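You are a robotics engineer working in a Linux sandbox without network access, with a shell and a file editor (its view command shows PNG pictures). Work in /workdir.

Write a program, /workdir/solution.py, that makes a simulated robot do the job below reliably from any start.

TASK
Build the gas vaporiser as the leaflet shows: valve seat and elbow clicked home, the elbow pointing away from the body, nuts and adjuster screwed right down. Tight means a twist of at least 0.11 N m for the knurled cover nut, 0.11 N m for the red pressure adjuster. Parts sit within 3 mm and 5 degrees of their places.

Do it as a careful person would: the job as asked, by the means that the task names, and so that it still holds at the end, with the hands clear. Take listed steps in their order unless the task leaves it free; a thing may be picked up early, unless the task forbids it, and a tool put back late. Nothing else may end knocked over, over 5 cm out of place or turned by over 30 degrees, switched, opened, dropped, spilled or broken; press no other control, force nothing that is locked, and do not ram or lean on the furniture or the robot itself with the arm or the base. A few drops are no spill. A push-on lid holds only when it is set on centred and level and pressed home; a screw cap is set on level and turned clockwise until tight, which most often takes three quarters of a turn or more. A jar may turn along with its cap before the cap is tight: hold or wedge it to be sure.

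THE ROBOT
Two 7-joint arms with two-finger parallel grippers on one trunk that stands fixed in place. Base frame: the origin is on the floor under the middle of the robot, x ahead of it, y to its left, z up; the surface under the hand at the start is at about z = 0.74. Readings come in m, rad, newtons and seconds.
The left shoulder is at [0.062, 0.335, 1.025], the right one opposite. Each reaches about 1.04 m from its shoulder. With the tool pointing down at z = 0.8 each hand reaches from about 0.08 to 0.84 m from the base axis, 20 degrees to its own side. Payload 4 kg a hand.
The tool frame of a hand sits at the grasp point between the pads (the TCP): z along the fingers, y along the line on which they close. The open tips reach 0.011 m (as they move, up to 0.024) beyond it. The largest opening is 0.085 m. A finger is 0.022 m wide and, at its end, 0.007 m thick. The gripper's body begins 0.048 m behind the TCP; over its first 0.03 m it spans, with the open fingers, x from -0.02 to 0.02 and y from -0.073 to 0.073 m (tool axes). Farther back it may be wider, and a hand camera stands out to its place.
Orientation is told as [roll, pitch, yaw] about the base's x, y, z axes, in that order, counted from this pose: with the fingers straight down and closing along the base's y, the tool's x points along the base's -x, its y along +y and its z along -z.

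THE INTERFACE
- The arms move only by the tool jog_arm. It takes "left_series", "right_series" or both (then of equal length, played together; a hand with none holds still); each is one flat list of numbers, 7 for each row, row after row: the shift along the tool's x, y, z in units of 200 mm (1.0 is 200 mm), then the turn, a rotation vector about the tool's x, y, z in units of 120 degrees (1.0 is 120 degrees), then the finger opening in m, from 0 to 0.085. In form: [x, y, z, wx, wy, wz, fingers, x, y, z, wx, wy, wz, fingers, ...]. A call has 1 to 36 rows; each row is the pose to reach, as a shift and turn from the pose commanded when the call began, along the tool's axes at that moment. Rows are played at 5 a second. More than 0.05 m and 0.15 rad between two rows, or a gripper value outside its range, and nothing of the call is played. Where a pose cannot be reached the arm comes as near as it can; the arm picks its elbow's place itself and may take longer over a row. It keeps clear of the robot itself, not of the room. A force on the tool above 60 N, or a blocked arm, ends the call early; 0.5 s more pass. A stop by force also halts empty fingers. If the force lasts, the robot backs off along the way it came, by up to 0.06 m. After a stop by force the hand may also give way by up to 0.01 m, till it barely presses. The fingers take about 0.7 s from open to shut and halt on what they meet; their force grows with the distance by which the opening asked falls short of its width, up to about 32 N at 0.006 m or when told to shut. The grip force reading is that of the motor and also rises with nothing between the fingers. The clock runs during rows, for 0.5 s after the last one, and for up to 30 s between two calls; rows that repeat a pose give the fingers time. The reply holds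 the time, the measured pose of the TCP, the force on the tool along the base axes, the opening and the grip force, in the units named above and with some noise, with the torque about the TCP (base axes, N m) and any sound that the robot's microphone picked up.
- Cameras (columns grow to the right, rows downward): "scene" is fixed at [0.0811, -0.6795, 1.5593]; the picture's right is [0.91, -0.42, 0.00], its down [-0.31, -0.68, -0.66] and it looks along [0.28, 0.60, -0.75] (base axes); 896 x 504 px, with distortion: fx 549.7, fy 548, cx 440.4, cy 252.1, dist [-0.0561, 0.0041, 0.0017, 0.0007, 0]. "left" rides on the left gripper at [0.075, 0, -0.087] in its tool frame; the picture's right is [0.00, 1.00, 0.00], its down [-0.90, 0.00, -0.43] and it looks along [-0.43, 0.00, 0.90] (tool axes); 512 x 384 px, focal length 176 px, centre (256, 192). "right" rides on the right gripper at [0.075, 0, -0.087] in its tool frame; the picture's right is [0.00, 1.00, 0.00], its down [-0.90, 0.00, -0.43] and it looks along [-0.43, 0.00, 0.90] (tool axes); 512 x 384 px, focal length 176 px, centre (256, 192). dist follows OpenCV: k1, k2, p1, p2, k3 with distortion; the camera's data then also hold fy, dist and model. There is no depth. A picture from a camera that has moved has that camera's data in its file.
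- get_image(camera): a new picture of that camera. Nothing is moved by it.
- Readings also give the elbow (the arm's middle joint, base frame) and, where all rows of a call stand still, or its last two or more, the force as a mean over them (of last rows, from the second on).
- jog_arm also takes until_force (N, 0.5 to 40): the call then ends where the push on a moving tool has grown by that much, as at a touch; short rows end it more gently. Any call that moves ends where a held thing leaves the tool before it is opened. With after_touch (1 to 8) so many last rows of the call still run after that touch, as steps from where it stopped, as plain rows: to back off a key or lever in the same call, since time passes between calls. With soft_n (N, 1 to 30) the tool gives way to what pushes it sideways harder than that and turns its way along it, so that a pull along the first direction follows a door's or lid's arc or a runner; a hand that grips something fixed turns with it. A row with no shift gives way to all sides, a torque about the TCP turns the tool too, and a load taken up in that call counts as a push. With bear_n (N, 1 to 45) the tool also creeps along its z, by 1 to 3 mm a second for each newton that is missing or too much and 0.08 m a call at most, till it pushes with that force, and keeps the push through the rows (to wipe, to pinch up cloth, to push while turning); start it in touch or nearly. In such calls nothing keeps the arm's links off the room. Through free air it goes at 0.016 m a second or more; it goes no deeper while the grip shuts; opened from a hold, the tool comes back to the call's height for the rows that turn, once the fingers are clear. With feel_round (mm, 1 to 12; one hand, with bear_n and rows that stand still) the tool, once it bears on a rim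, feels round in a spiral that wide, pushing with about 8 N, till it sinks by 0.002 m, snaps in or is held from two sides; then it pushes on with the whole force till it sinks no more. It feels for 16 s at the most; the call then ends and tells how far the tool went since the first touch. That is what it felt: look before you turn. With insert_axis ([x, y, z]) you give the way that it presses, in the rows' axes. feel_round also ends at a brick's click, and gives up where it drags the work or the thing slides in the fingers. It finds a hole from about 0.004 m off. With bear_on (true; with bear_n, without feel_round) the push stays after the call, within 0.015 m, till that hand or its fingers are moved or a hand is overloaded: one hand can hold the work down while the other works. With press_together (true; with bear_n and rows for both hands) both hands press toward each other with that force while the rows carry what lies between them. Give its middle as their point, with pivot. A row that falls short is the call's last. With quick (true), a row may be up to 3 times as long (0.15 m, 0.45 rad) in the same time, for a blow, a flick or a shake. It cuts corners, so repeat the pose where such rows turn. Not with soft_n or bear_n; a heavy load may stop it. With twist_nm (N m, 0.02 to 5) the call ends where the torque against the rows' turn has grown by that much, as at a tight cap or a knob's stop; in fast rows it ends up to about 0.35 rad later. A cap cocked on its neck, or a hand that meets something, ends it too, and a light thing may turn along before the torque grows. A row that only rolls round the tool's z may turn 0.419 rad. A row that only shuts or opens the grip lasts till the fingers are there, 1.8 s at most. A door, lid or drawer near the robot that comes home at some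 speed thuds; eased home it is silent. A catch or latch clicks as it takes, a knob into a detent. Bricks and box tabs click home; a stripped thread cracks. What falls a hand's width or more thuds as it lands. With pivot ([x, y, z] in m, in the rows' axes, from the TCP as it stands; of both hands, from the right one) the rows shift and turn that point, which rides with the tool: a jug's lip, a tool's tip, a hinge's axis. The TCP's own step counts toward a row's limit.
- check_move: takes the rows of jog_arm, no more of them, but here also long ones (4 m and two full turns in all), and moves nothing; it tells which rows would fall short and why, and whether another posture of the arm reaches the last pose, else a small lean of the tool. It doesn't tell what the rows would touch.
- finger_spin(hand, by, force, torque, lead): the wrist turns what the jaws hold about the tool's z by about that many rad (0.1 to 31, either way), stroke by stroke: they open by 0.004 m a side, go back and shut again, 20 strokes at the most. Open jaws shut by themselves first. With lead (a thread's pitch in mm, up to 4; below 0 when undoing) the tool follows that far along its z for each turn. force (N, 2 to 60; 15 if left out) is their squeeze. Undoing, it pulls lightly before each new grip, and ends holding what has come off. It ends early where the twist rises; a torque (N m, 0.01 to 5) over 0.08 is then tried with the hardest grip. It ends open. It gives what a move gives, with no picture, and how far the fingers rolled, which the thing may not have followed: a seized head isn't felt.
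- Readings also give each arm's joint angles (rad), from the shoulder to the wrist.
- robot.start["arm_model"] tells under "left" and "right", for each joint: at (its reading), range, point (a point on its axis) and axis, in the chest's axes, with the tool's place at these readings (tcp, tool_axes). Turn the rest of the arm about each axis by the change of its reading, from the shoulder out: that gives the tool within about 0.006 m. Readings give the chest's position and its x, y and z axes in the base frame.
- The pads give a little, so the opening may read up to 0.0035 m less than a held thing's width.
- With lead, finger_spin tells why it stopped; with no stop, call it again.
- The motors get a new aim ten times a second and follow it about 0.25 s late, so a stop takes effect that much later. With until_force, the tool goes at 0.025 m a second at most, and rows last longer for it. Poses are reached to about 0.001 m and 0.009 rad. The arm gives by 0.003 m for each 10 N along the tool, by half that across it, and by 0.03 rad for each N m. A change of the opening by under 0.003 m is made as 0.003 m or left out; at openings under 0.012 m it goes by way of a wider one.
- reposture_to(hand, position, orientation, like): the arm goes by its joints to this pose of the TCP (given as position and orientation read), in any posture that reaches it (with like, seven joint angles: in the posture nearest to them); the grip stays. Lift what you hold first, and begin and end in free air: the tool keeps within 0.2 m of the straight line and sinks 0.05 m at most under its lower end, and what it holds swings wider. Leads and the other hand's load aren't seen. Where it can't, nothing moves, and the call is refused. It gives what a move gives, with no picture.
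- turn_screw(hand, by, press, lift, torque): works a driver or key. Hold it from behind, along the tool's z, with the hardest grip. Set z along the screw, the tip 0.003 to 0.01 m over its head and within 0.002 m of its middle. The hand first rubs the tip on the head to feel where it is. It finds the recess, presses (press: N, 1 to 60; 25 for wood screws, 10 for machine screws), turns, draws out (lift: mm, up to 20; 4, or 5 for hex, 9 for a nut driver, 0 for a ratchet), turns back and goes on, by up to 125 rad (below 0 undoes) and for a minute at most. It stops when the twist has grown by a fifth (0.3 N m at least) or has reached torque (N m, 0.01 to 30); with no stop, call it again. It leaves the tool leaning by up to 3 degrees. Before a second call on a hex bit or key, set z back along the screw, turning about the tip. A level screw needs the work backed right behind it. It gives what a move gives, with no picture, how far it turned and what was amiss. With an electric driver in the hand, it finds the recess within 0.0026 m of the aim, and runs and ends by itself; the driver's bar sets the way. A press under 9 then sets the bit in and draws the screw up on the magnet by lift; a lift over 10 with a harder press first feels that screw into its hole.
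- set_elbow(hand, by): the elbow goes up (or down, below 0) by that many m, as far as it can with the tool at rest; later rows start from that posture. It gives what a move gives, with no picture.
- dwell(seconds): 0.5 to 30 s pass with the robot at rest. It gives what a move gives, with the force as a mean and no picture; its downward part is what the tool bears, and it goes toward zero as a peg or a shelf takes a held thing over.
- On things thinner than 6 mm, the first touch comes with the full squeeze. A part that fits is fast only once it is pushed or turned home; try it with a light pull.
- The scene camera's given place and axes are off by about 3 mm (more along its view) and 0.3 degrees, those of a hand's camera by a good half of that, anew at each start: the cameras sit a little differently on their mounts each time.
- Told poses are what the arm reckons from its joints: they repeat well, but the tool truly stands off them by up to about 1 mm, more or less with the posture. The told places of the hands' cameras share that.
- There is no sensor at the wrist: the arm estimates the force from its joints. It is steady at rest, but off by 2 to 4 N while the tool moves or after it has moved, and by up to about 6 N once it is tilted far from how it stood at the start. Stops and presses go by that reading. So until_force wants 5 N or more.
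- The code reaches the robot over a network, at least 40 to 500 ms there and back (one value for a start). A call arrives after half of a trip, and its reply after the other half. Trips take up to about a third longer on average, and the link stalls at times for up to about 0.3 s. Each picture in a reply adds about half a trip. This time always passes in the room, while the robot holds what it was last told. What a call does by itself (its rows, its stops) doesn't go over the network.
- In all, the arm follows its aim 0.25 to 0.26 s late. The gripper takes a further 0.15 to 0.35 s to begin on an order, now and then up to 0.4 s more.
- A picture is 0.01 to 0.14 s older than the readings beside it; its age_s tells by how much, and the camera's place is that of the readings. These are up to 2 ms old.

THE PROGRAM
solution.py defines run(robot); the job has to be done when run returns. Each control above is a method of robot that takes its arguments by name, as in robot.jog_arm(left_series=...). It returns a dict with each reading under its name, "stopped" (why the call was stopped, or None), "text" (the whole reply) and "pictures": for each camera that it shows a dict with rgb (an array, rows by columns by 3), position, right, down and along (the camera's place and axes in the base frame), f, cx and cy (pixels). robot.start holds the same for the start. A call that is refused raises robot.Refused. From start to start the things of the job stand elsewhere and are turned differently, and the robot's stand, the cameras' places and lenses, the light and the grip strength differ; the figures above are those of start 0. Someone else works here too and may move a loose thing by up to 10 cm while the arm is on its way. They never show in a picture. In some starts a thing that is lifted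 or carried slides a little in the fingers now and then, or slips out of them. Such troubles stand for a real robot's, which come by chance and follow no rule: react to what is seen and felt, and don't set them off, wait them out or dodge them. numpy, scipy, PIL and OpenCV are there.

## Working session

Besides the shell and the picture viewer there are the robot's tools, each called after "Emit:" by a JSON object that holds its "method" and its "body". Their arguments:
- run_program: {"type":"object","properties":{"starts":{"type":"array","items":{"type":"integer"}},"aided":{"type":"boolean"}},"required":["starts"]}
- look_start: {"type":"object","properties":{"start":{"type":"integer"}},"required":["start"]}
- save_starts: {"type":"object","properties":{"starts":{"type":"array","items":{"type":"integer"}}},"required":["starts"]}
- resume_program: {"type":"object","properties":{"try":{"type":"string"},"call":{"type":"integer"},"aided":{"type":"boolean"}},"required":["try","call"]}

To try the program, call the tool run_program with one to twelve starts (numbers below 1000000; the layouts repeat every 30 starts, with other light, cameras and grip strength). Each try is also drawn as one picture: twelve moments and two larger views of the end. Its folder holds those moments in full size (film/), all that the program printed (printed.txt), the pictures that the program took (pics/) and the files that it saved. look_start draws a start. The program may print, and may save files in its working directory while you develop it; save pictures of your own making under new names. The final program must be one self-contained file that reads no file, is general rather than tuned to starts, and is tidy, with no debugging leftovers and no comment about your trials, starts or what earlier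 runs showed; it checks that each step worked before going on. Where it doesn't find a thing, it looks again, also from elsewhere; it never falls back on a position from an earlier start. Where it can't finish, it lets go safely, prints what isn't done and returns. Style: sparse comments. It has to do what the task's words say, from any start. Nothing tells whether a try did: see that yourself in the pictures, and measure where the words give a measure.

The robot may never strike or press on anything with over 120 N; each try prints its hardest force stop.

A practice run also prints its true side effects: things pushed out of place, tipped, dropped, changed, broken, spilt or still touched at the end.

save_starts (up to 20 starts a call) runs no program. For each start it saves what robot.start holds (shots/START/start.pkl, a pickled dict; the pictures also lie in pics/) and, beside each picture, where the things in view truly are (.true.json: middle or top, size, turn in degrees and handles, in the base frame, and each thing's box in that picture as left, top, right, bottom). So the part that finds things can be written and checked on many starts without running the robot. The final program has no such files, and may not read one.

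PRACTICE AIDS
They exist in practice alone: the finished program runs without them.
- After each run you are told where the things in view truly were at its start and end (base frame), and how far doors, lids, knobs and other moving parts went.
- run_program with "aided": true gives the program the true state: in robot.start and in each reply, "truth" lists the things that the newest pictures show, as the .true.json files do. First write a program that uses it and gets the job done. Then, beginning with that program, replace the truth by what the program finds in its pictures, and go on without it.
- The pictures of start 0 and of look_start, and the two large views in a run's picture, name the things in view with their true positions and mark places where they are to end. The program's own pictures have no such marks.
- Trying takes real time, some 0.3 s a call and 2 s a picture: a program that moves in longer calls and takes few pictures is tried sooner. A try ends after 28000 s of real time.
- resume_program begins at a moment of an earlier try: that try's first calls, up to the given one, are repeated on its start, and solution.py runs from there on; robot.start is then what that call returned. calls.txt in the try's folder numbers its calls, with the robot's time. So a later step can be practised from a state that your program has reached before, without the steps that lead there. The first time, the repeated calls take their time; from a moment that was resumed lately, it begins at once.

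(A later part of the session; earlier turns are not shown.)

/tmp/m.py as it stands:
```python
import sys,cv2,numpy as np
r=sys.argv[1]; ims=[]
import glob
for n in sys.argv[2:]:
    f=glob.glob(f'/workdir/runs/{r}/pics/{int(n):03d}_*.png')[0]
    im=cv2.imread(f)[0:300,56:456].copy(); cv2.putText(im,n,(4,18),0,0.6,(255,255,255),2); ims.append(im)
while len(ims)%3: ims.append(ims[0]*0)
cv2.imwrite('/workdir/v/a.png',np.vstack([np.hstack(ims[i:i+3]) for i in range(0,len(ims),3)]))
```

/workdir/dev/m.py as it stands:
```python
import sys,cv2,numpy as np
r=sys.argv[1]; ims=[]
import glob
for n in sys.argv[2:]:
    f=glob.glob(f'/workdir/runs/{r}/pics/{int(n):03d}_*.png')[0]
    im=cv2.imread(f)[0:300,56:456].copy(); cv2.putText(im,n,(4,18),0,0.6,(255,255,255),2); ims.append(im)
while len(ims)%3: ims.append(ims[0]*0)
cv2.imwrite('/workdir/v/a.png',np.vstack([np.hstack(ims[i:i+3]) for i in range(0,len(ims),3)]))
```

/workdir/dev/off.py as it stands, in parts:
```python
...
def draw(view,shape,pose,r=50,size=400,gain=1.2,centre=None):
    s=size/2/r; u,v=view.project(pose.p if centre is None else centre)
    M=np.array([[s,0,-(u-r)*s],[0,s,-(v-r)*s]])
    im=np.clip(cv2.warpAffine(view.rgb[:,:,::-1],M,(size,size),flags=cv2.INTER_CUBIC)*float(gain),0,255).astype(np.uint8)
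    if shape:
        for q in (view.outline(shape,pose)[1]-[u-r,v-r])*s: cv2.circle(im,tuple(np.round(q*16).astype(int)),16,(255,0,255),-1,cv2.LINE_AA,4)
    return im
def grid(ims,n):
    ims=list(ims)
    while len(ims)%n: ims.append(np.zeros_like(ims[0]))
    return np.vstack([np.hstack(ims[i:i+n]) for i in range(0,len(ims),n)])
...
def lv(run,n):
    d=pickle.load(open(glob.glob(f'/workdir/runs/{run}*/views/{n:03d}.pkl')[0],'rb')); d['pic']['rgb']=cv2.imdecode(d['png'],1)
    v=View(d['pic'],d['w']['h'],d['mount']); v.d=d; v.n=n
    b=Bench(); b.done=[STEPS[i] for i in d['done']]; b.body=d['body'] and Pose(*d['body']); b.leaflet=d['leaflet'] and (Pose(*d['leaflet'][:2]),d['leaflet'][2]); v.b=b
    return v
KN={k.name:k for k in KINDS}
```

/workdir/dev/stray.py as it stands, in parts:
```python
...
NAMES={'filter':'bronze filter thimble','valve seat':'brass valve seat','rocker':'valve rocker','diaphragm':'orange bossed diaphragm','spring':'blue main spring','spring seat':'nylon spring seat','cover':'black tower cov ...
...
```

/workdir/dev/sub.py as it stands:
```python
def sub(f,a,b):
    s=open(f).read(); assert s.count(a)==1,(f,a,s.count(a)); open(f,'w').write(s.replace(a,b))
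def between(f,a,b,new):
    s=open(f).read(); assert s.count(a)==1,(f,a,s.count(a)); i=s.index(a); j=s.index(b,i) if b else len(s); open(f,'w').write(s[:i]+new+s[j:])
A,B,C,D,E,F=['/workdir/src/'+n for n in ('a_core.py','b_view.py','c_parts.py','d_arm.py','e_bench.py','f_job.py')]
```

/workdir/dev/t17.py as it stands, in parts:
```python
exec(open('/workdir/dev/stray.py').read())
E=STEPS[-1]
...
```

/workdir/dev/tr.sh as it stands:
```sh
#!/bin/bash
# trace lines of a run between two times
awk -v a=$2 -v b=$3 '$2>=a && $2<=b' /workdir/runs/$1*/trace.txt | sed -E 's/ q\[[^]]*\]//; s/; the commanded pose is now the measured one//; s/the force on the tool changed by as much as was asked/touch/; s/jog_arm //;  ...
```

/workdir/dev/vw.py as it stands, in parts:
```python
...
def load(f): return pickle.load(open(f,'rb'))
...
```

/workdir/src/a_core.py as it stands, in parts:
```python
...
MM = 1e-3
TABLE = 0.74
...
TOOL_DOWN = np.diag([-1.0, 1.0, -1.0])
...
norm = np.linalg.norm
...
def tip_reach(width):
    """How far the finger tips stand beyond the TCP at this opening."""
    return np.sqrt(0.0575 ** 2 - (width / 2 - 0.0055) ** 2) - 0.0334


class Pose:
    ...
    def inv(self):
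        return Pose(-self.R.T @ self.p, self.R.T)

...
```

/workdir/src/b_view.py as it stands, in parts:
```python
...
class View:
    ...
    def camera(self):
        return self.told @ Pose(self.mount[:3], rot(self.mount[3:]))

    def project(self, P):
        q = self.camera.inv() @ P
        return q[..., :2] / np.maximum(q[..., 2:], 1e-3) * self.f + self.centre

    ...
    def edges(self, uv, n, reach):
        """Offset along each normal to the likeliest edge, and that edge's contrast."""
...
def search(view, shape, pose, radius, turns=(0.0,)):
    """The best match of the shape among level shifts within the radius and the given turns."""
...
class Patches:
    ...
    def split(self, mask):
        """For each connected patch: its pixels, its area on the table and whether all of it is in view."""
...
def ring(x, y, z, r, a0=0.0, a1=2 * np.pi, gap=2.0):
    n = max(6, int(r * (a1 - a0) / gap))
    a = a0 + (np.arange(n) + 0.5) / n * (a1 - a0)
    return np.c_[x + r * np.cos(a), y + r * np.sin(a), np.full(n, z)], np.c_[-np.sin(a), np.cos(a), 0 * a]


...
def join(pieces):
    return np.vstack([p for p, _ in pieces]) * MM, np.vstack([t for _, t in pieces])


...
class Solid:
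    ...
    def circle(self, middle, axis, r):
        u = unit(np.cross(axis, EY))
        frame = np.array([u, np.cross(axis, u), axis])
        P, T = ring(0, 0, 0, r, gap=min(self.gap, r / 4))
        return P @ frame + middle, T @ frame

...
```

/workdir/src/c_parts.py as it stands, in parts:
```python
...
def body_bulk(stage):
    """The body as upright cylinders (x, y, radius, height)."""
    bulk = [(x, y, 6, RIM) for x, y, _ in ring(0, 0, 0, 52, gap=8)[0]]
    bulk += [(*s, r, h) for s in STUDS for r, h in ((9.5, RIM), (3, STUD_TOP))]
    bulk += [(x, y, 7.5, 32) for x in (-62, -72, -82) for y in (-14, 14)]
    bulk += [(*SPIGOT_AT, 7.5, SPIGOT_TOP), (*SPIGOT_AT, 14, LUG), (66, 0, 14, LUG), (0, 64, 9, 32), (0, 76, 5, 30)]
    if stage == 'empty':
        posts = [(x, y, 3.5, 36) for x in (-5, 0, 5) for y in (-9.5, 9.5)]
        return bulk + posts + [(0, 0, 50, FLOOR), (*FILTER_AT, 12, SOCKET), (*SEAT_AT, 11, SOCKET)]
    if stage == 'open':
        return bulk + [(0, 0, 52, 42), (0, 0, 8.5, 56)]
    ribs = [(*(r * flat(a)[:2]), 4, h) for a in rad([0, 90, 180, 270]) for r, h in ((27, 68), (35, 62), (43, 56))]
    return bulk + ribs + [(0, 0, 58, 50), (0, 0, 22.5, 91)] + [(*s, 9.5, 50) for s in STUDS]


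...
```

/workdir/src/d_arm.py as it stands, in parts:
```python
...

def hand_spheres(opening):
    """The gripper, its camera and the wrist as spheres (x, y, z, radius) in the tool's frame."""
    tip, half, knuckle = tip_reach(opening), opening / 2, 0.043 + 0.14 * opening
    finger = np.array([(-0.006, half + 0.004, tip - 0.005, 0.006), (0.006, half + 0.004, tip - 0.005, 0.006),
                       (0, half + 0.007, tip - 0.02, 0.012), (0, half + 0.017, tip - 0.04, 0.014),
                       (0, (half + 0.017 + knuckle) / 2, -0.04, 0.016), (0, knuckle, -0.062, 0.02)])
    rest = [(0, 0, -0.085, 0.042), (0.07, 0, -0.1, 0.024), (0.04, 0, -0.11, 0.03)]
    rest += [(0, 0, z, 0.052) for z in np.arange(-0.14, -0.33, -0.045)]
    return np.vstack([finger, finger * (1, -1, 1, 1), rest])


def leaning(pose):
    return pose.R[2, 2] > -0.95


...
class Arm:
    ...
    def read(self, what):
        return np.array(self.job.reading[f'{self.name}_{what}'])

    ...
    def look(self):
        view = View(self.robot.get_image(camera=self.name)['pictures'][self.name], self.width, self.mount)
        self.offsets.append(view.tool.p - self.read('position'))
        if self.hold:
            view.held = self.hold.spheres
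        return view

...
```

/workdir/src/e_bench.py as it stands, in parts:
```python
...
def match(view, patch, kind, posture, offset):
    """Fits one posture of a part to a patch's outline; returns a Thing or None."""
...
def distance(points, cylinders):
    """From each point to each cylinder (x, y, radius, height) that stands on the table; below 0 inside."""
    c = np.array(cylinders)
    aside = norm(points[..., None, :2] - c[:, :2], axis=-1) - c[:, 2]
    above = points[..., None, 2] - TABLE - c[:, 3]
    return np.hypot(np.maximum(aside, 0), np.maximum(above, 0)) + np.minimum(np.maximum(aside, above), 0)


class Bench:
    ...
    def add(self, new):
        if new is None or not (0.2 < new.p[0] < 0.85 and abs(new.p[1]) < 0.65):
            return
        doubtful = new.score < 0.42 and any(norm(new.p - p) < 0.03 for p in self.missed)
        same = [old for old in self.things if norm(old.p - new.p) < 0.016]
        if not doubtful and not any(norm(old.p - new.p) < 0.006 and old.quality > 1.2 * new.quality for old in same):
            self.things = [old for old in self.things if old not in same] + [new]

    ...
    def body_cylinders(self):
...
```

```bash
cd /workdir && cat > /tmp/ev.py <<'E'
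import re,glob,numpy as np
for r in sorted(glob.glob('/workdir/runs/036*')):
    L=open(r+'/log.txt').read().split('\n'); out=[]; last=None
    for i,l in enumerate(L):
        if 'NOTE forced' in l: out.append('\n   DROP'); last=None
        m=re.search(r'NOTE stray (.*?) v(\d+) (None|s\S+ at\((.*?)\) tilt(\d+)) truth\((.*?)\) tilt(\d+)',l)
        if m:
            t=np.array(m.group(6).split(),float)
            if np.hypot(*t[:2])>60: continue
            nxt=[x for x in L[i+1:i+8] if re.search('stray|retrieve|inspect|Trying|set_down',x)]
            err=None if m.group(3)=='None' else np.linalg.norm(np.array(m.group(4).split(),float)-t)
            if last is None or np.linalg.norm(t-last)>3: out.append(f"[{m.group(1)[-4:]} {t.round().astype(int).tolist()} r{np.hypot(*t[:2]):.0f} t{m.group(7)} v{m.group(2)}]".replace(', ',',')); last=t
            if err is None: out.append('none'); continue
            if err>5: out.append('x'); continue
            if nxt and 'retrieve' in nxt[0]:
                o=nxt[1] if len(nxt)>1 else ''
                out.append('OK' if 'set_down' in o else 'blk' if 'came down' in o else 'miss' if 'missed' in o else 'caught' if 'caught' in o else 'slip' if 'slipped' in o else o[:30])
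    print(r[-3:],' '.join(out)[:1100])
E
python /tmp/ev.py
```

```text
141 
   DROP [lter [-5,-30,21] r31 t0 v18] OK [lter [1,-38,21] r38 t0 v33] x x x x OK 
   DROP [seat [-31,20,18] r37 t0 v63] blk blk blk blk blk blk blk blk blk blk
142 
   DROP [lter [-23,-27,21] r36 t0 v18] OK 
   DROP [seat [-16,17,18] r24 t180 v31] OK
143 
   DROP [lter [-9,24,18] r26 t90 v18] miss none x OK 
   DROP [seat [4,-28,18] r28 t180 v48] OK
144 
   DROP [lter [21,24,29] r32 t0 v18] OK 
   DROP [seat [17,-29,17] r34 t90 v30] x x x x x x x x x x x x x x x x x x x x x x x x none x x x x x x x x x x x x x x x x x x x x x x x x none x x x x x x x x x x x none x x 
   DROP [seat [17,-29,17] r34 t90 v346] x x x x x x x none x x none x x x x x x x x x x x none x x x x x x x x x x x x
145 
   DROP [lter [-7,22,21] r23 t0 v18] OK 
   DROP [seat [-20,-31,20] r37 t115 v31] blk miss [seat [-24,-29,17] r37 t90 v40] x x [seat [-21,-37,17] r42 t90 v48] x x x [seat [-23,-30,17] r38 t90 v63] x x x x [seat [-23,-34,17] r41 t90 v81] x x [seat [-21,-41,17] r46 t90 v90] x x [seat [-21,-36,17] r41 t90 v98] x [seat [-23,-30,17] r38 t90 v101] x x x x [seat [-22,-36,17] r42 t90 v117] x [seat [-23,-29,17] r37 t90 v121] x x [seat [-25,-24,17] r35 t90 v129] x [seat [-23,-30,17] r38 t90 v134] x [seat [-26,-25,17] r36 t90 v137] x [seat [-22,-30,17] r37 t90 v142] x x [seat [-26,-24,17] r36 t90 v150] x [seat [-23,-30,17] r38 t90 v153] x x x x x x x x x x x x [seat [-26,-26,17] r36 t90 v209] x [seat [-22,-30,17] r38 t90 v215] x x x x x [seat [-25,-26,17] r36 t90 v237] x [seat [-22,-30,17] r38 t90 v243] x x x x x x x x x x x [seat [-26,-26,17] r37 t90 v293] x [seat [-22,-30,17] r37 t90 v298] x x x x x x [seat [-26,-22,17] r34 t90 v322] x x [seat [-23,-31,17] r38 t90 v330] x x x x x x x [seat [-22,-35,17] r41 t90 v359] x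 [seat [-23,-28,17] r36 t90 v364] x [seat [-26,-23,17] r35 t90 v369] x [sea
146 
   DROP [lter [19,-27,18] r33 t90 v18] OK 
   DROP [seat [-9,1,22] r9 t124 v37] caught blk blk caught blk blk caught blk blk [seat [-11,-2,21] r11 t119 v74] x x x x x [seat [-11,3,21] r12 t119 v93] x [seat [-10,0,21] r10 t119 v98] x x x x x [seat [-11,-3,21] r12 t119 v117] x [seat [-9,1,21] r9 t119 v122] x x [seat [-11,-1,21] r11 t119 v130] x x x [seat [-9,1,21] r9 t119 v143] x x
147 
   DROP [lter [-28,0,29] r29 t0 v18] OK 
   DROP [seat [33,-13,17] r36 t90 v31] blk blk blk blk blk blk blk blk blk OK 
   DROP [seat [7,-28,17] r29 t90 v78] x blk caught OK 
   DROP [seat [32,16,17] r36 t90 v101] blk x blk blk blk x blk x blk blk
148 
   DROP [lter [-9,31,18] r32 t90 v18] blk blk blk blk blk blk blk blk blk blk
149 
   DROP [seat [-24,22,17] r32 t90 v31] x 
   DROP [seat [-9,-22,17] r24 t90 v42] OK 
   DROP [seat [-19,19,17] r27 t90 v117] blk blk miss x none x none x none x none x none x x none
150 
   DROP [lter [18,-30,21] r35 t0 v18] OK 
   DROP [seat [25,-16,18] r30 t0 v31] OK 
   DROP [seat [-32,22,18] r38 t180 v40] OK 
   DROP [seat [29,-23,18] r37 t0 v54] OK 
   DROP [seat [31,12,18] r34 t0 v63] blk blk blk blk blk blk blk blk blk blk
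151 
   DROP [seat [27,2,17] r27 t90 v29] x x x x x x blk x x x x x x x x x x x x x x x x x x x [seat [26,-1,17] r26 t90 v136] x [seat [27,-4,17] r27 t90 v139] x x x x x x x [seat [28,0,17] r28 t90 v172] x x x x x x x x x x x x x x x x x x x [seat [26,4,17] r27 t90 v258] x [seat [26,1,17] r27 t90 v262] x [seat [28,-2,17] r28 t90 v267] none x x x x [seat [28,1,17] r28 t90 v290] x x x x x
152 
   DROP [lter [17,-31,21] r35 t0 v18] OK 
   DROP [seat [34,19,18] r39 t90 v31] blk x none x x x x x x blk x blk x x x x x x x x [seat [33,22,18] r40 t90 v120] x x x x [seat [32,18,18] r36 t90 v136] x x x x none x x x [seat [33,22,18] r39 t90 v172] x x x [seat [34,19,18] r39 t90 v183] x x x x x x x x x x [seat [31,18,18] r36 t90 v228] x [seat [31,15,18] r34 t90 v231] x [seat [34,19,18] r39 t90 v236] x x x x x x x x
```

```bash
cd /workdir && cat > /tmp/bl.py <<'E'
exec(open('/workdir/dev/stray.py').read())
import ast
rows=[]
for r in sorted(glob.glob('/workdir/runs/036*')):
    run=r.split('/')[-1]; T=open(r+'/trace.txt').read().split('\n')
    nviews=-1; V=None; n=0
    for i,l in enumerate(T):
        if ' get_image ' in l: n+=1
        m=re.match(r"(\d+) (\S+) (\S+) jog_arm \{'until_force': 8\} (\w+) (\[.*?\]) (\[.*?\]) F(\[.*?\]) w(\S+)",l)
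        if not m: continue
        v=lv(run,n); b=v.b
        bt=[t for t in v.d['truth'] if 'body' in t['name']]
        tool=Pose(ast.literal_eval(m.group(5)),Rotation.from_euler('xyz',ast.literal_eval(m.group(6))).as_matrix()@TOOL_DOWN)
        loc=b.body.inv()@tool
        if norm(loc.p[:2])>0.05: continue
        kind=KN[m.group(3).replace('_',' ')]
        t=[t for t in v.d['truth'] if t['name']==NAMES[kind.name]]
        if not t: continue
        c=b.body.inv()@np.array(t[0]['centre'])
        if norm(c[:2]-loc.p[:2])>0.025: continue
        w=float(m.group(8)); S=hand_spheres(w); C=np.array(b.body_cylinders())
        d=distance(tool@S[:,:3],C)-S[:,3:]; si,ci=np.unravel_index(d.argmin(),d.shape)
        tip=loc@(0,0,tip_reach(w)); stopped='touch' in l or 'changed by' in l
        cl=(b.body.inv()@np.r_[C[ci,:2],0])[:2]/MM
        rows.append((run,n,loc,w,stopped,c,kind.name))
        nx=re.search(r' w(\S+)',T[i+1]).group(1)
        print(run[-3:],n,'STOP' if stopped else 'free',f"part{(c/MM).round().astype(int)} t{t[0]['tilt']} tip{(tip/MM).round().astype(int)} lean{np.degrees(np.arccos(-loc.R[2,2])):.0f} w{w/MM:.0f} gap{d.min()/MM:.1f} s{si%6} cyl{cl.round().astype(int)}h{C[ci,3]/MM:.0f} F{m.group(7)} next w{nx}".replace(', ',','))
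pickle.dump([(a,b,(c.p,c.R),d,e,f,g) for a,b,c,d,e,f,g in rows],open('/tmp/rows.pkl','wb'))
E
python /tmp/bl.py | grep -E '^(141|147|148|150)' | cut -c1-150
```

```text
Traceback (most recent call last):
  File "/tmp/bl.py", line 11, in <module>
    v=lv(run,n); b=v.b
  File "<string>", line 46, in lv
IndexError: list index out of range
```

```bash
cd /workdir && grep -c get_image runs/036_start141/trace.txt; ls runs/036_start141/views | wc -l; sed -n '3,6p' runs/036_start141/trace.txt | cut -c1-200; grep -n get_image runs/036_start141/calls.txt | wc -l; sed -i "s/^    nviews=-1; V=None; n=0/    G=[int(x.split()[0]) for x in open(r+'\/calls.txt') if 'get_image' in x]/; /if ' get_image ' in l: n+=1/d; s/^        v=lv(run,n); b=v.b/        n=sum(g<int(m.group(1)) for g in G); v=lv(run,n); b=v.b/" /tmp/bl.py; python /tmp/bl.py | grep -E '^(141|147|148|150)' | cut -c1-150
```

```text
0
120
7 12.2  jog_arm {} right [0.4998, -0.1001, 0.933] [-0.003, 0.004, -1.571] F[0.4, 2.3, 2.2] w0.0853 q[0.4, 0.5, -0.1, 1.5, 0.1, 1.1, 1.0] | 
9 15.6  jog_arm {} right [0.4803, -0.4803, 1.0002] [0.0, 0.0, -1.571] F[-3.1, 2.7, -0.2] w0.0853 q[-0.4, 0.4, -0.0, 1.6, 0.0, 1.2, 1.9] | 
10 18.4  jog_arm {} left [0.5002, 0.0996, 0.9325] [0.0, -0.005, 1.569] F[-1.9, 1.0, 0.4] w0.0853 q[0.4, 0.6, -0.1, 1.5, 0.1, 1.1, 1.0] | 
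12 20.7  jog_arm {} left [0.5001, 0.2604, 0.9327] [-0.002, -0.002, 1.569] F[-0.4, 0.5, -0.3] w0.0853 q[0.1, 0.4, -0.1, 1.7, 0.1, 1.0, 1.4] | 
120
141 20 free part[ -6 -30  21] t0 tip[ -5 -31  17] lean28 w24 gap1.4 s0 cyl[-27 -44]h44 F[-2.8,0.0,2.3] next w0.0157
141 49 free part[  3 -39  21] t0 tip[  2 -31  24] lean14 w21 gap2.0 s0 cyl[-20 -48]h44 F[-0.6,1.2,2.0] next w0.0159
141 68 STOP part[-31  20  18] t0 tip[-25  18  37] lean14 w20 gap0.1 s1 cyl[-27  44]h44 F[-1.3,2.9,2.3] next w0.0203
141 76 STOP part[-31  20  18] t0 tip[-26  18  36] lean16 w20 gap0.3 s1 cyl[-34  40]h44 F[-1.7,1.4,0.9] next w0.0203
141 84 STOP part[-31  20  18] t0 tip[-27  15  36] lean16 w24 gap-2.7 s1 cyl[-51  12]h44 F[1.3,3.7,1.0] next w0.0235
141 92 STOP part[-32  20  18] t0 tip[-36  17  48] lean16 w30 gap-0.5 s0 cyl[-48  20]h44 F[-1.3,3.0,1.1] next w0.0293
141 100 STOP part[-31  20  18] t0 tip[-25  18  37] lean14 w20 gap-0.0 s1 cyl[-27  44]h44 F[-0.9,2.5,1.0] next w0.0203
141 104 STOP part[-32  20  18] t0 tip[-32  26  47] lean8 w27 gap-0.8 s0 cyl[-48  20]h44 F[-1.6,2.7,2.6] next w0.0267
141 108 STOP part[-32  20  18] t0 tip[-29  20  42] lean8 w25 gap-2.9 s1 cyl[-27  44]h44 F[-1.6,0.2,2.3] next w0.0255
141 112 STOP part[-31  20  18] t0 tip[-38  18  46] lean16 w30 gap-0.9 s0 cyl[-48  20]h44 F[-1.6,2.5,1.9] next w0.0299
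141 116 STOP part[-32  20  18] t0 tip[-28  18  35] lean28 w24 gap-0.9 s0 cyl[-27  44]h44 F[-2.2,2.2,1.7] next w0.0244
141 120 STOP part[-32  20  18] t0 tip[-26  15  36] lean16 w22 gap-1.9 s1 cyl[-51  12]h44 F[-1.2,0.0,1.9] next w0.0223
147 20 free part[-28   0  29] t0 tip[-29   1  26] lean28 w24 gap3.5 s2 cyl[-5  9]h36 F[-0.8,-0.2,0.8] next w0.0156
147 33 STOP part[ 33 -13  17] t90 tip[ 31 -13  34] lean28 w21 gap0.1 s0 cyl[ 40 -34]h44 F[0.4,2.6,0.3] next w0.0211
147 37 STOP part[ 33 -13  17] t90 tip[ 30 -14  39] lean0 w24 gap-2.7 s0 cyl[ 34 -40]h44 F[-0.6,0.3,0.8] next w0.0235
147 41 STOP part[ 33 -13  17] t90 tip[ 31 -15  35] lean28 w23 gap-1.1 s0 cyl[ 34 -40]h44 F[-0.4,1.7,-0.6] next w0.0228
147 45 STOP part[ 33 -13  17] t90 tip[30 -9 39] lean0 w28 gap-1.2 s0 cyl[52  4]h44 F[-0.8,1.1,-0.1] next w0.0275
147 49 STOP part[ 33 -13  17] t90 tip[ 32 -10  34] lean28 w27 gap-0.5 s0 cyl[52  4]h44 F[0.0,2.6,0.3] next w0.0269
147 53 STOP part[ 33 -13  17] t90 tip[ 38 -16  47] lean28 w30 gap-0.0 s0 cyl[ 48 -20]h44 F[0.2,-0.5,1.2] next w0.0299
147 57 STOP part[ 33 -13  17] t90 tip[30 -9 36] lean16 w27 gap-4.7 s0 cyl[52 -4]h44 F[0.4,1.4,-0.7] next w0.0272
147 61 STOP part[ 33 -12  17] t90 tip[ 35 -11  47] lean8 w30 gap-0.9 s0 cyl[ 48 -20]h44 F[0.0,0.7,0.9] next w0.0299
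147 65 STOP part[ 34 -12  17] t90 tip[ 32 -22  47] lean8 w30 gap-0.8 s1 cyl[ 48 -20]h44 F[0.2,0.8,0.7] next w0.0299
147 69 STOP part[ 33 -12  17] t90 tip[ 29 -12  15] lean28 w25 gap-0.5 s3 cyl[  4 -52]h44 F[-1.1,2.1,0.7] next w0.015
147 80 free part[  7 -28  17] t90 tip[  2 -30  22] lean28 w24 gap0.9 s2 cyl[  5 -10]h36 F[-0.8,1.6,-0.5] next w0.016
147 84 STOP part[  4 -29  17] t90 tip[  4 -29  34] lean16 w21 gap-2.1 s1 cyl[ 5 -9]h36 F[0.2,1.8,0.8] next w0.0211
147 88 free part[  7 -29  17] t90 tip[  6 -31  15] lean28 w27 gap-0.6 s3 cyl[ 51 -12]h44 F[-2.8,0.0,5.5] next w0.0163
147 92 free part[  6 -29  17] t90 tip[  6 -28  15] lean0 w28 gap-2.7 s3 cyl[ 44 -27]h44 F[-0.5,0.7,-0.3] next w0.015
147 103 STOP part[33 17 17] t90 tip[32 17 39] lean0 w25 gap-6.1 s1 cyl[34 40]h44 F[-0.4,0.4,1.1] next w0.0258
147 107 STOP part[32 16 17] t90 tip[23 17 36] lean16 w29 gap-5.0 s0 cyl[34 40]h44 F[0.2,2.2,0.0] next w0.0289
147 111 STOP part[32 16 17] t90 tip[37 14 48] lean16 w30 gap-0.8 s0 cyl[48 20]h44 F[-0.2,-0.6,2.2] next w0.0296
147 115 STOP part[33 17 17] t90 tip[34 17 38] lean14 w22 gap-5.4 s1 cyl[34 40]h44 F[0.9,-0.4,0.2] next w0.0221
147 119 STOP part[33 17 17] t90 tip[28 12 38] lean16 w23 gap-1.7 s1 cyl[52  4]h44 F[1.3,0.4,1.6] next w0.0228
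147 123 STOP part[32 16 17] t90 tip[36 17 49] lean16 w26 gap-0.2 s1 cyl[44 27]h44 F[0.2,0.5,-1.5] next w0.0258
147 127 STOP part[32 16 17] t90 tip[34 12 49] lean28 w26 gap0.5 s0 cyl[51 12]h44 F[1.5,0.5,2.0] next w0.0265
147 131 STOP part[33 17 17] t90 tip[39 13 47] lean8 w27 gap-0.7 s1 cyl[48 20]h44 F[0.3,-1.3,1.5] next w0.0265
147 135 STOP part[32 16 17] t90 tip[30  9 36] lean16 w22 gap-4.3 s1 cyl[51 12]h44 F[-1.0,1.9,2.4] next w0.0218
147 139 STOP part[34 17 17] t90 tip[26 16 38] lean28 w29 gap-0.0 s0 cyl[52  4]h44 F[0.0,2.7,3.0] next w0.0292
148 20 STOP part[-9 31 18] t90 tip[-7 26 39] lean0 w36 gap-0.8 s1 cyl[12 51]h44 F[0.9,1.1,1.9] next w0.0364
148 24 STOP part[-9 31 18] t90 tip[-4 24 33] lean28 w29 gap0.8 s0 cyl[-5  9]h36 F[-1.4,0.9,1.1] next w0.03
148 28 STOP part[-8 33 18] t90 tip[-5 28 39] lean0 w33 gap-2.3 s1 cyl[12 51]h44 F[0.5,2.1,3.6] next w0.0328
148 32 STOP part[-9 31 18] t90 tip[-13  24  39] lean8 w30 gap-2.7 s1 cyl[-34  40]h44 F[-2.1,3.7,2.7] next w0.0304
148 36 STOP part[-8 33 18] t90 tip[-3 27 33] lean28 w30 gap-1.7 s1 cyl[12 51]h44 F[-3.7,1.9,0.4] next w0.03
148 40 STOP part[-9 31 18] t90 tip[-14  31  50] lean16 w35 gap0.2 s0 cyl[-20  48]h44 F[-0.7,1.6,2.3] next w0.0351
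148 44 STOP part[-9 31 18] t90 tip[-6 27 39] lean0 w33 gap-1.4 s1 cyl[12 51]h44 F[-0.5,1.4,3.4] next w0.0332
148 48 STOP part[-9 31 18] t90 tip[-9 29 37] lean16 w28 gap-3.6 s1 cyl[-4 52]h44 F[-0.8,0.6,3.1] next w0.0284
148 52 STOP part[-8 32 18] t90 tip[-12  32  49] lean28 w35 gap0.9 s1 cyl[-12  51]h44 F[-1.7,1.0,1.2] next w0.0351
148 56 STOP part[-8 32 18] t90 tip[-12  27  39] lean8 w22 gap-3.7 s1 cyl[-20  48]h44 F[-1.4,1.5,2.3] next w0.0216
150 20 free part[ 18 -29  21] t0 tip[ 17 -26  15] lean28 w24 gap1.6 s3 cyl[51 12]h44 F[-1.2,1.7,4.0] next w0.0155
150 33 free part[ 25 -15  18] t0 tip[ 24 -14  20] lean14 w21 gap3.4 s2 cyl[ 5 -9]h36 F[0.9,0.3,0.9] next w0.0149
150 42 free part[-31  21  18] t180 tip[-24  18  19] lean14 w21 gap-0.3 s0 cyl[-26   0]h17 F[-0.8,0.8,2.4] next w0.0115
150 56 STOP part[ 29 -21  18] t0 tip[ 25 -20  15] lean28 w20 gap0.6 s2 cyl[  5 -10]h36 F[1.3,-0.2,0.0] next w0.0152
150 65 STOP part[31 13 18] t0 tip[25  9 33] lean0 w22 gap-0.7 s0 cyl[14 28]h33 F[-0.3,1.9,3.1] next w0.022
150 69 STOP part[31 12 18] t0 tip[31 13 38] lean14 w25 gap-5.4 s0 cyl[40 34]h44 F[1.3,-1.7,1.1] next w0.0248
150 73 STOP part[31 13 18] t0 tip[26  9 40] lean14 w26 gap-0.9 s0 cyl[52  4]h44 F[0.5,-2.3,2.2] next w0.0257
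150 77 STOP part[31 13 18] t0 tip[31 12 37] lean8 w24 gap-5.0 s0 cyl[40 34]h44 F[-1.3,1.4,3.1] next w0.0236
150 81 STOP part[31 13 18] t0 tip[24  9 33] lean0 w22 gap-0.8 s0 cyl[14 28]h33 F[-0.6,-2.9,4.3] next w0.0217
150 85 STOP part[31 13 18] t0 tip[30 13 42] lean8 w27 gap-4.2 s0 cyl[52  4]h44 F[2.3,-2.3,2.1] next w0.0267
150 89 STOP part[31 13 18] t0 tip[27  7 39] lean8 w21 gap-1.7 s0 cyl[52  4]h44 F[1.3,-2.2,2.1] next w0.0211
150 93 STOP part[31 13 18] t0 tip[30 12 38] lean14 w25 gap-4.6 s0 cyl[40 34]h44 F[0.8,-1.1,1.7] next w0.0248
150 97 STOP part[31 13 18] t0 tip[25 15 39] lean16 w20 gap-3.2 s0 cyl[40 34]h44 F[-0.6,0.1,1.5] next w0.0201
150 101 STOP part[30 13 18] t0 tip[25  9 39] lean14 w26 gap-0.4 s0 cyl[52  4]h44 F[0.9,-0.7,3.5] next w0.0257
```

```bash
cd /workdir && bash dev/tr.sh 036_start141 125 162 250; python dev/m.py 036_start146 $(ls runs/036_start146/pics/*.png | xargs -n1 basename | cut -d_ -f1 | sed -n '40,42p')
```

```text
55 133.6 filter left [0.4257,0.1614,0.8241] [-0.007,-0.487,-3.136] F[-3.9,1.7,1.6] w0.0244 | 
56 136.2 filter {'until_force': 8} left [0.4251,0.1603,0.7782] [0.002,-0.492,3.14] F[-2.8,0.0,2.3] w0.0244 | 
57 137.4 filter left [0.4249,0.1595,0.7784] [0.005,-0.492,3.136] F[-3.2,-1.2,1.2] w0.0157 | 
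58 139.1 filter {'until_force': 14} left [0.4255,0.1606,0.7898] [-0.001,-0.492,-3.142] F[-3.1,1.5,-8.4] w0.0157 | 
59 140.1 filter left [0.4244,0.1614,0.8315] [-0.003,-0.492,-3.14] F[-1.8,0.6,-7.3] w0.0157 |  || inhand (-0.5 0.4 19.0) tilt 1 z [0.803,0.826]
60 141.6 filter left [0.4994,0.0248,0.8325] [-0.002,0.0,3.138] F[-0.7,1.9,-7.5] w0.0157 |  || inhand (-0.4 -0.2 19.5) tilt 28 z [0.798,0.828]
61 142.6 filter left [0.4998,0.0249,0.7932] [0.002,0.0,3.138] F[-0.2,1.5,-8.1] w0.0157 |  || inhand (-0.8 -0.1 19.2) tilt 28 z [0.758,0.789]
62 144.2 filter {'until_force': 6} left [0.4998,0.0244,0.7894] [0.0,-0.001,3.138] F[0.0,2.6,-8.1] w0.0157 | stopped in row 5 (left hand): touch; the commanded pose now lies on the row's line,as far along as the tool got || inhand (-1.8 0.4 19.4) tilt
63 145.7 filter left [0.5002,0.024,0.7918] [0.0,0.002,-3.136] F[0.2,1.7,2.5] w0.0299 | 
64 146.9 filter left [0.5,0.0244,0.8404] [0.002,0.0,-3.138] F[-0.6,1.9,-0.2] w0.0299 | 
65 148.1 filter left [0.4302,0.0243,0.8229] [0.002,0.002,-3.138] F[0.9,-0.2,1.2] w0.0299 | 
67 161.3 filter left [0.5565,0.1197,0.815] [-0.004,-0.001,1.044] F[-1.3,-0.3,0.7] w0.0331 | 
```

```bash
cd /workdir && cat > /tmp/v1.py <<'E'
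exec(open('/workdir/dev/off.py').read())
ims=[]
for run,ns in (('036_start146',(37,38,39)),('036_start148',(18,)),('036_start147',(31,101)),('036_start150',(63,)),('036_start141',(63,))):
    for n in ns:
        v=lv(run,n); b=v.b
        ims.append(draw(v,None,b.body,r=176*0.055/(v.camera.p[2]-TABLE-0.03),size=300,centre=b.body@(0,0,0.02)))
cv2.imwrite('/workdir/v/a.png',grid(ims,4))
E
python /tmp/v1.py
```

```text
(no output)
```

View /workdir/v/a.png

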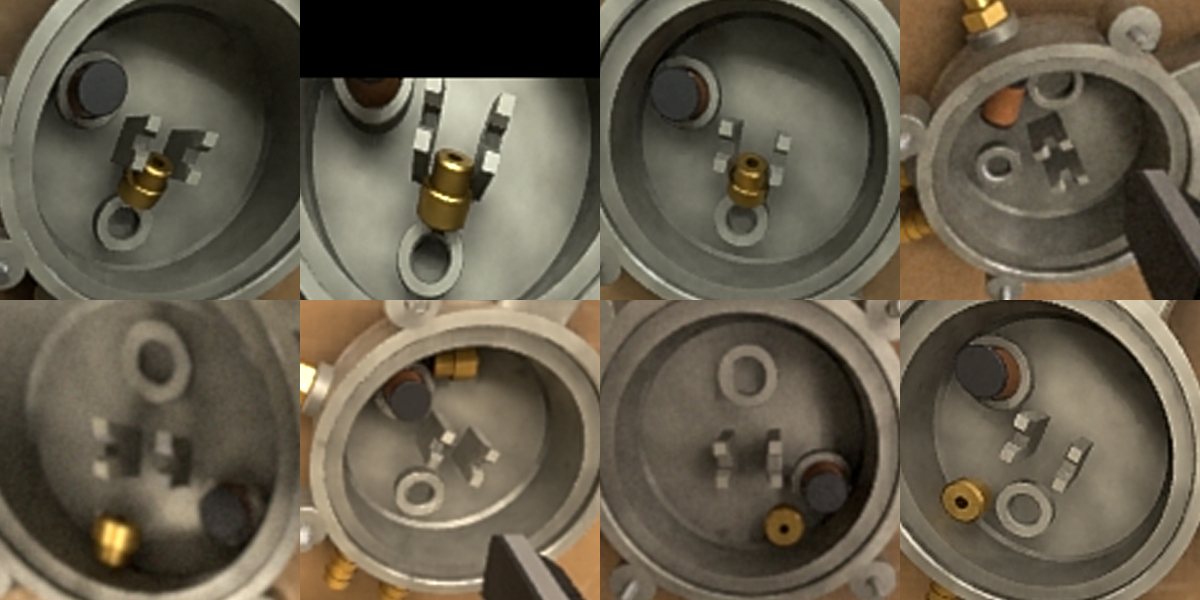

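```bash
cd /workdir && cat > /tmp/v2.py <<'E'
exec(open('/workdir/dev/off.py').read())
ims=[]
for run,n in (('036_start141',15),('036_start147',22)):
    v=lv(run,n); w=v.width; print(w)
    im=draw(v,None,v.tool,r=75,size=600,gain=2.5,centre=v.tool@(0,0,-0.005)); u0,v0=v.project(v.tool@(0,0,-0.005)); s=4
    for rise in range(0,50,5):
        for x in (-11,11):
            for y in (0,7+0.85*max(0,rise-18)):
                q=(v.project(v.tool@np.array([x*MM,w/2+y*MM,tip_reach(w)-rise*MM]))-[u0-75,v0-75])*s
                cv2.circle(im,tuple(np.round(q).astype(int)),2,(255,0,255) if x>0 else (0,255,0),-1)
    ims.append(im)
cv2.imwrite('/workdir/v/a.png',grid(ims,2))
E
python /tmp/v2.py
```

```text
0.0319
0.0292
```

View /workdir/v/a.png

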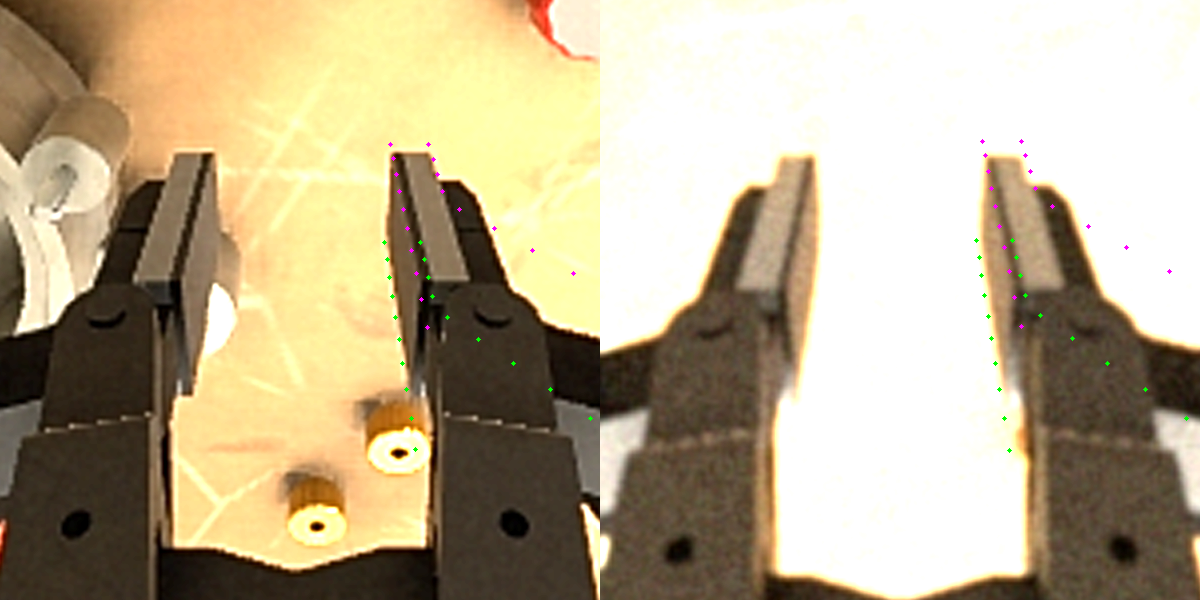

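```bash
cd /workdir && python - <<'E'
exec(open('dev/sub.py').read())
between(D,"def hand_spheres(opening):","def leaning(pose):",'''FINGER = np.array([(x, y, -rise, 0) for rise in range(0, 45, 5)
                   for x, y in [*product((-11, -5.5, 0, 5.5, 11), (0, 7)),
                                *product((-7, 0, 7), [max(12, 0.85 * rise - 8)] * (rise > 0))]]) * MM


def hand_spheres(opening, fine=False):
    """The gripper, its camera and the wrist as spheres (x, y, z, radius) in the tool's frame.

    With fine, the fingers are points along their true edges."""
    tip, half, knuckle = tip_reach(opening), opening / 2, 0.043 + 0.14 * opening
    coarse = [(-0.006, 0.004, -0.005, 0.006), (0.006, 0.004, -0.005, 0.006), (0, 0.007, -0.02, 0.012),
              (0, 0.017, -0.04, 0.014)]
    finger = np.vstack([np.add(FINGER if fine else coarse, (0, half, tip, 0)),
                        (0, (half + 0.017 + knuckle) / 2, -0.04, 0.016), (0, knuckle, -0.062, 0.02)])
    rest = [(0, 0, -0.085, 0.042), (0.07, 0, -0.1, 0.024), (0.04, 0, -0.11, 0.03)]
    rest += [(0, 0, z, 0.052) for z in np.arange(-0.14, -0.33, -0.045)]
    return np.vstack([finger, finger * (1, -1, 1, 1), rest])


''')
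sub(C,"ring(0, 0, 0, 52, gap=8)[0]]","ring(0, 0, 0, 52, gap=4)[0]]")
E
cat > /tmp/t.py <<'E'
exec(open('/workdir/dev/off.py').read())
R=pickle.load(open('/tmp/rows.pkl','rb')); S=[];Fr=[]
for run,n,loc,w,stopped,c,kind in R:
    b=lv(run,n).b; tool=b.body@Pose(*loc); H=hand_spheres(w,True); C=np.array(b.body_cylinders())
    d=distance(tool@H[:,:3],C)-H[:,3:]; si,ci=np.unravel_index(d.argmin(),d.shape)
    tipz=(tool@(0,0,tip_reach(w)))[2]-TABLE
    (S if stopped else Fr).append(f"{d.min()/MM:.1f}(y{abs(H[si,1]/MM)-w/2/MM:.0f}h{(tip_reach(w)-H[si,2])/MM:.0f}c{C[ci,3]/MM:.0f}z{tipz/MM:.0f})")
print('STOP',*S); print('free',*Fr)
E
python /tmp/t.py
```

```text
STOP -1.0(y7h0c44z37) -0.9(y7h0c44z36) -2.6(y7h0c44z36) -0.6(y0h0c44z48) -1.1(y7h0c44z37) -0.2(y7h0c44z47) -2.4(y7h0c44z42) -0.3(y0h0c44z46) -2.4(y7h0c44z35) -2.6(y7h0c44z36) 0.5(y13h25c44z18) -3.2(y7h0c44z39) -0.3(y0h0c36z29) 1.0(y0h0c36z39) -1.3(y0h0c36z33) 2.4(y0h0c36z37) 0.7(y0h0c36z37) 0.6(y0h0c36z37) -1.4(y7h0c44z34) -3.1(y7h0c44z39) -2.7(y7h0c44z35) -1.2(y7h0c44z39) -2.1(y7h0c44z34) 0.2(y0h0c44z47) -2.8(y7h0c44z36) 0.6(y0h0c44z47) -0.1(y7h0c44z47) -0.4(y7h0c44z15) -1.6(y7h0c44z34) -4.2(y0h0c44z39) -2.8(y7h0c44z36) -0.1(y0h0c44z48) -3.4(y7h0c44z38) -1.9(y7h0c44z38) 0.3(y0h0c44z49) -0.3(y0h0c44z49) 0.7(y0h0c44z47) -2.7(y7h0c44z36) -1.2(y7h0c44z38) -0.9(y7h0c44z39) 0.6(y12h5c44z33) -1.9(y7h0c44z39) -1.8(y7h0c44z39) -2.2(y12h5c44z33) 0.7(y0h0c44z50) -1.1(y7h0c44z39) -2.1(y7h0c44z37) 0.2(y0h0c44z49) -2.7(y7h0c44z39) -1.6(y7h0c44z20) -3.6(y7h0c44z35) -1.0(y12h5c44z38) 0.5(y7h0c17z18) -0.1(y0h25c36z15) 0.2(y7h0c33z33) -3.1(y7h0c44z38) -1.6(y7h0c44z40) -4.0(y7h0c44z37) 0.2(y7h0c33z33) -4.3(y7h0c44z42) -2.6(y7h0c44z39) -3.6(y7h0c44z38) -2.7(y7h0c44z39) -0.9(y7h0c44z39) 0.5(y12h5c44z35) -0.9(y0h0c44z45) -4.9(y7h0c44z39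) -0.2(y7h0c44z47) 0.1(y0h0c33z33)
free -0.1(y7h0c44z17) 0.8(y7h0c44z24) 0.5(y7h0c44z22) 2.3(y7h0c33z20) 0.8(y0h0c17z20) 1.0(y0h20c36z15) -0.5(y7h0c44z23) 2.0(y7h0c17z19) -0.3(y7h0c44z21) -0.4(y7h0c44z15) -0.5(y0h0c36z17) -0.4(y0h0c36z17) -1.0(y0h15c36z18) 2.2(y7h0c44z26) 0.7(y7h0c44z22) -0.7(y7h0c44z15) -0.2(y13h25c44z15) 0.3(y7h0c17z17) 2.9(y7h10c44z32) 0.5(y0h30c36z15) 2.7(y0h20c36z20) -0.3(y0h0c17z19) 1.4(y7h0c44z17) 2.3(y7h10c44z37)
```

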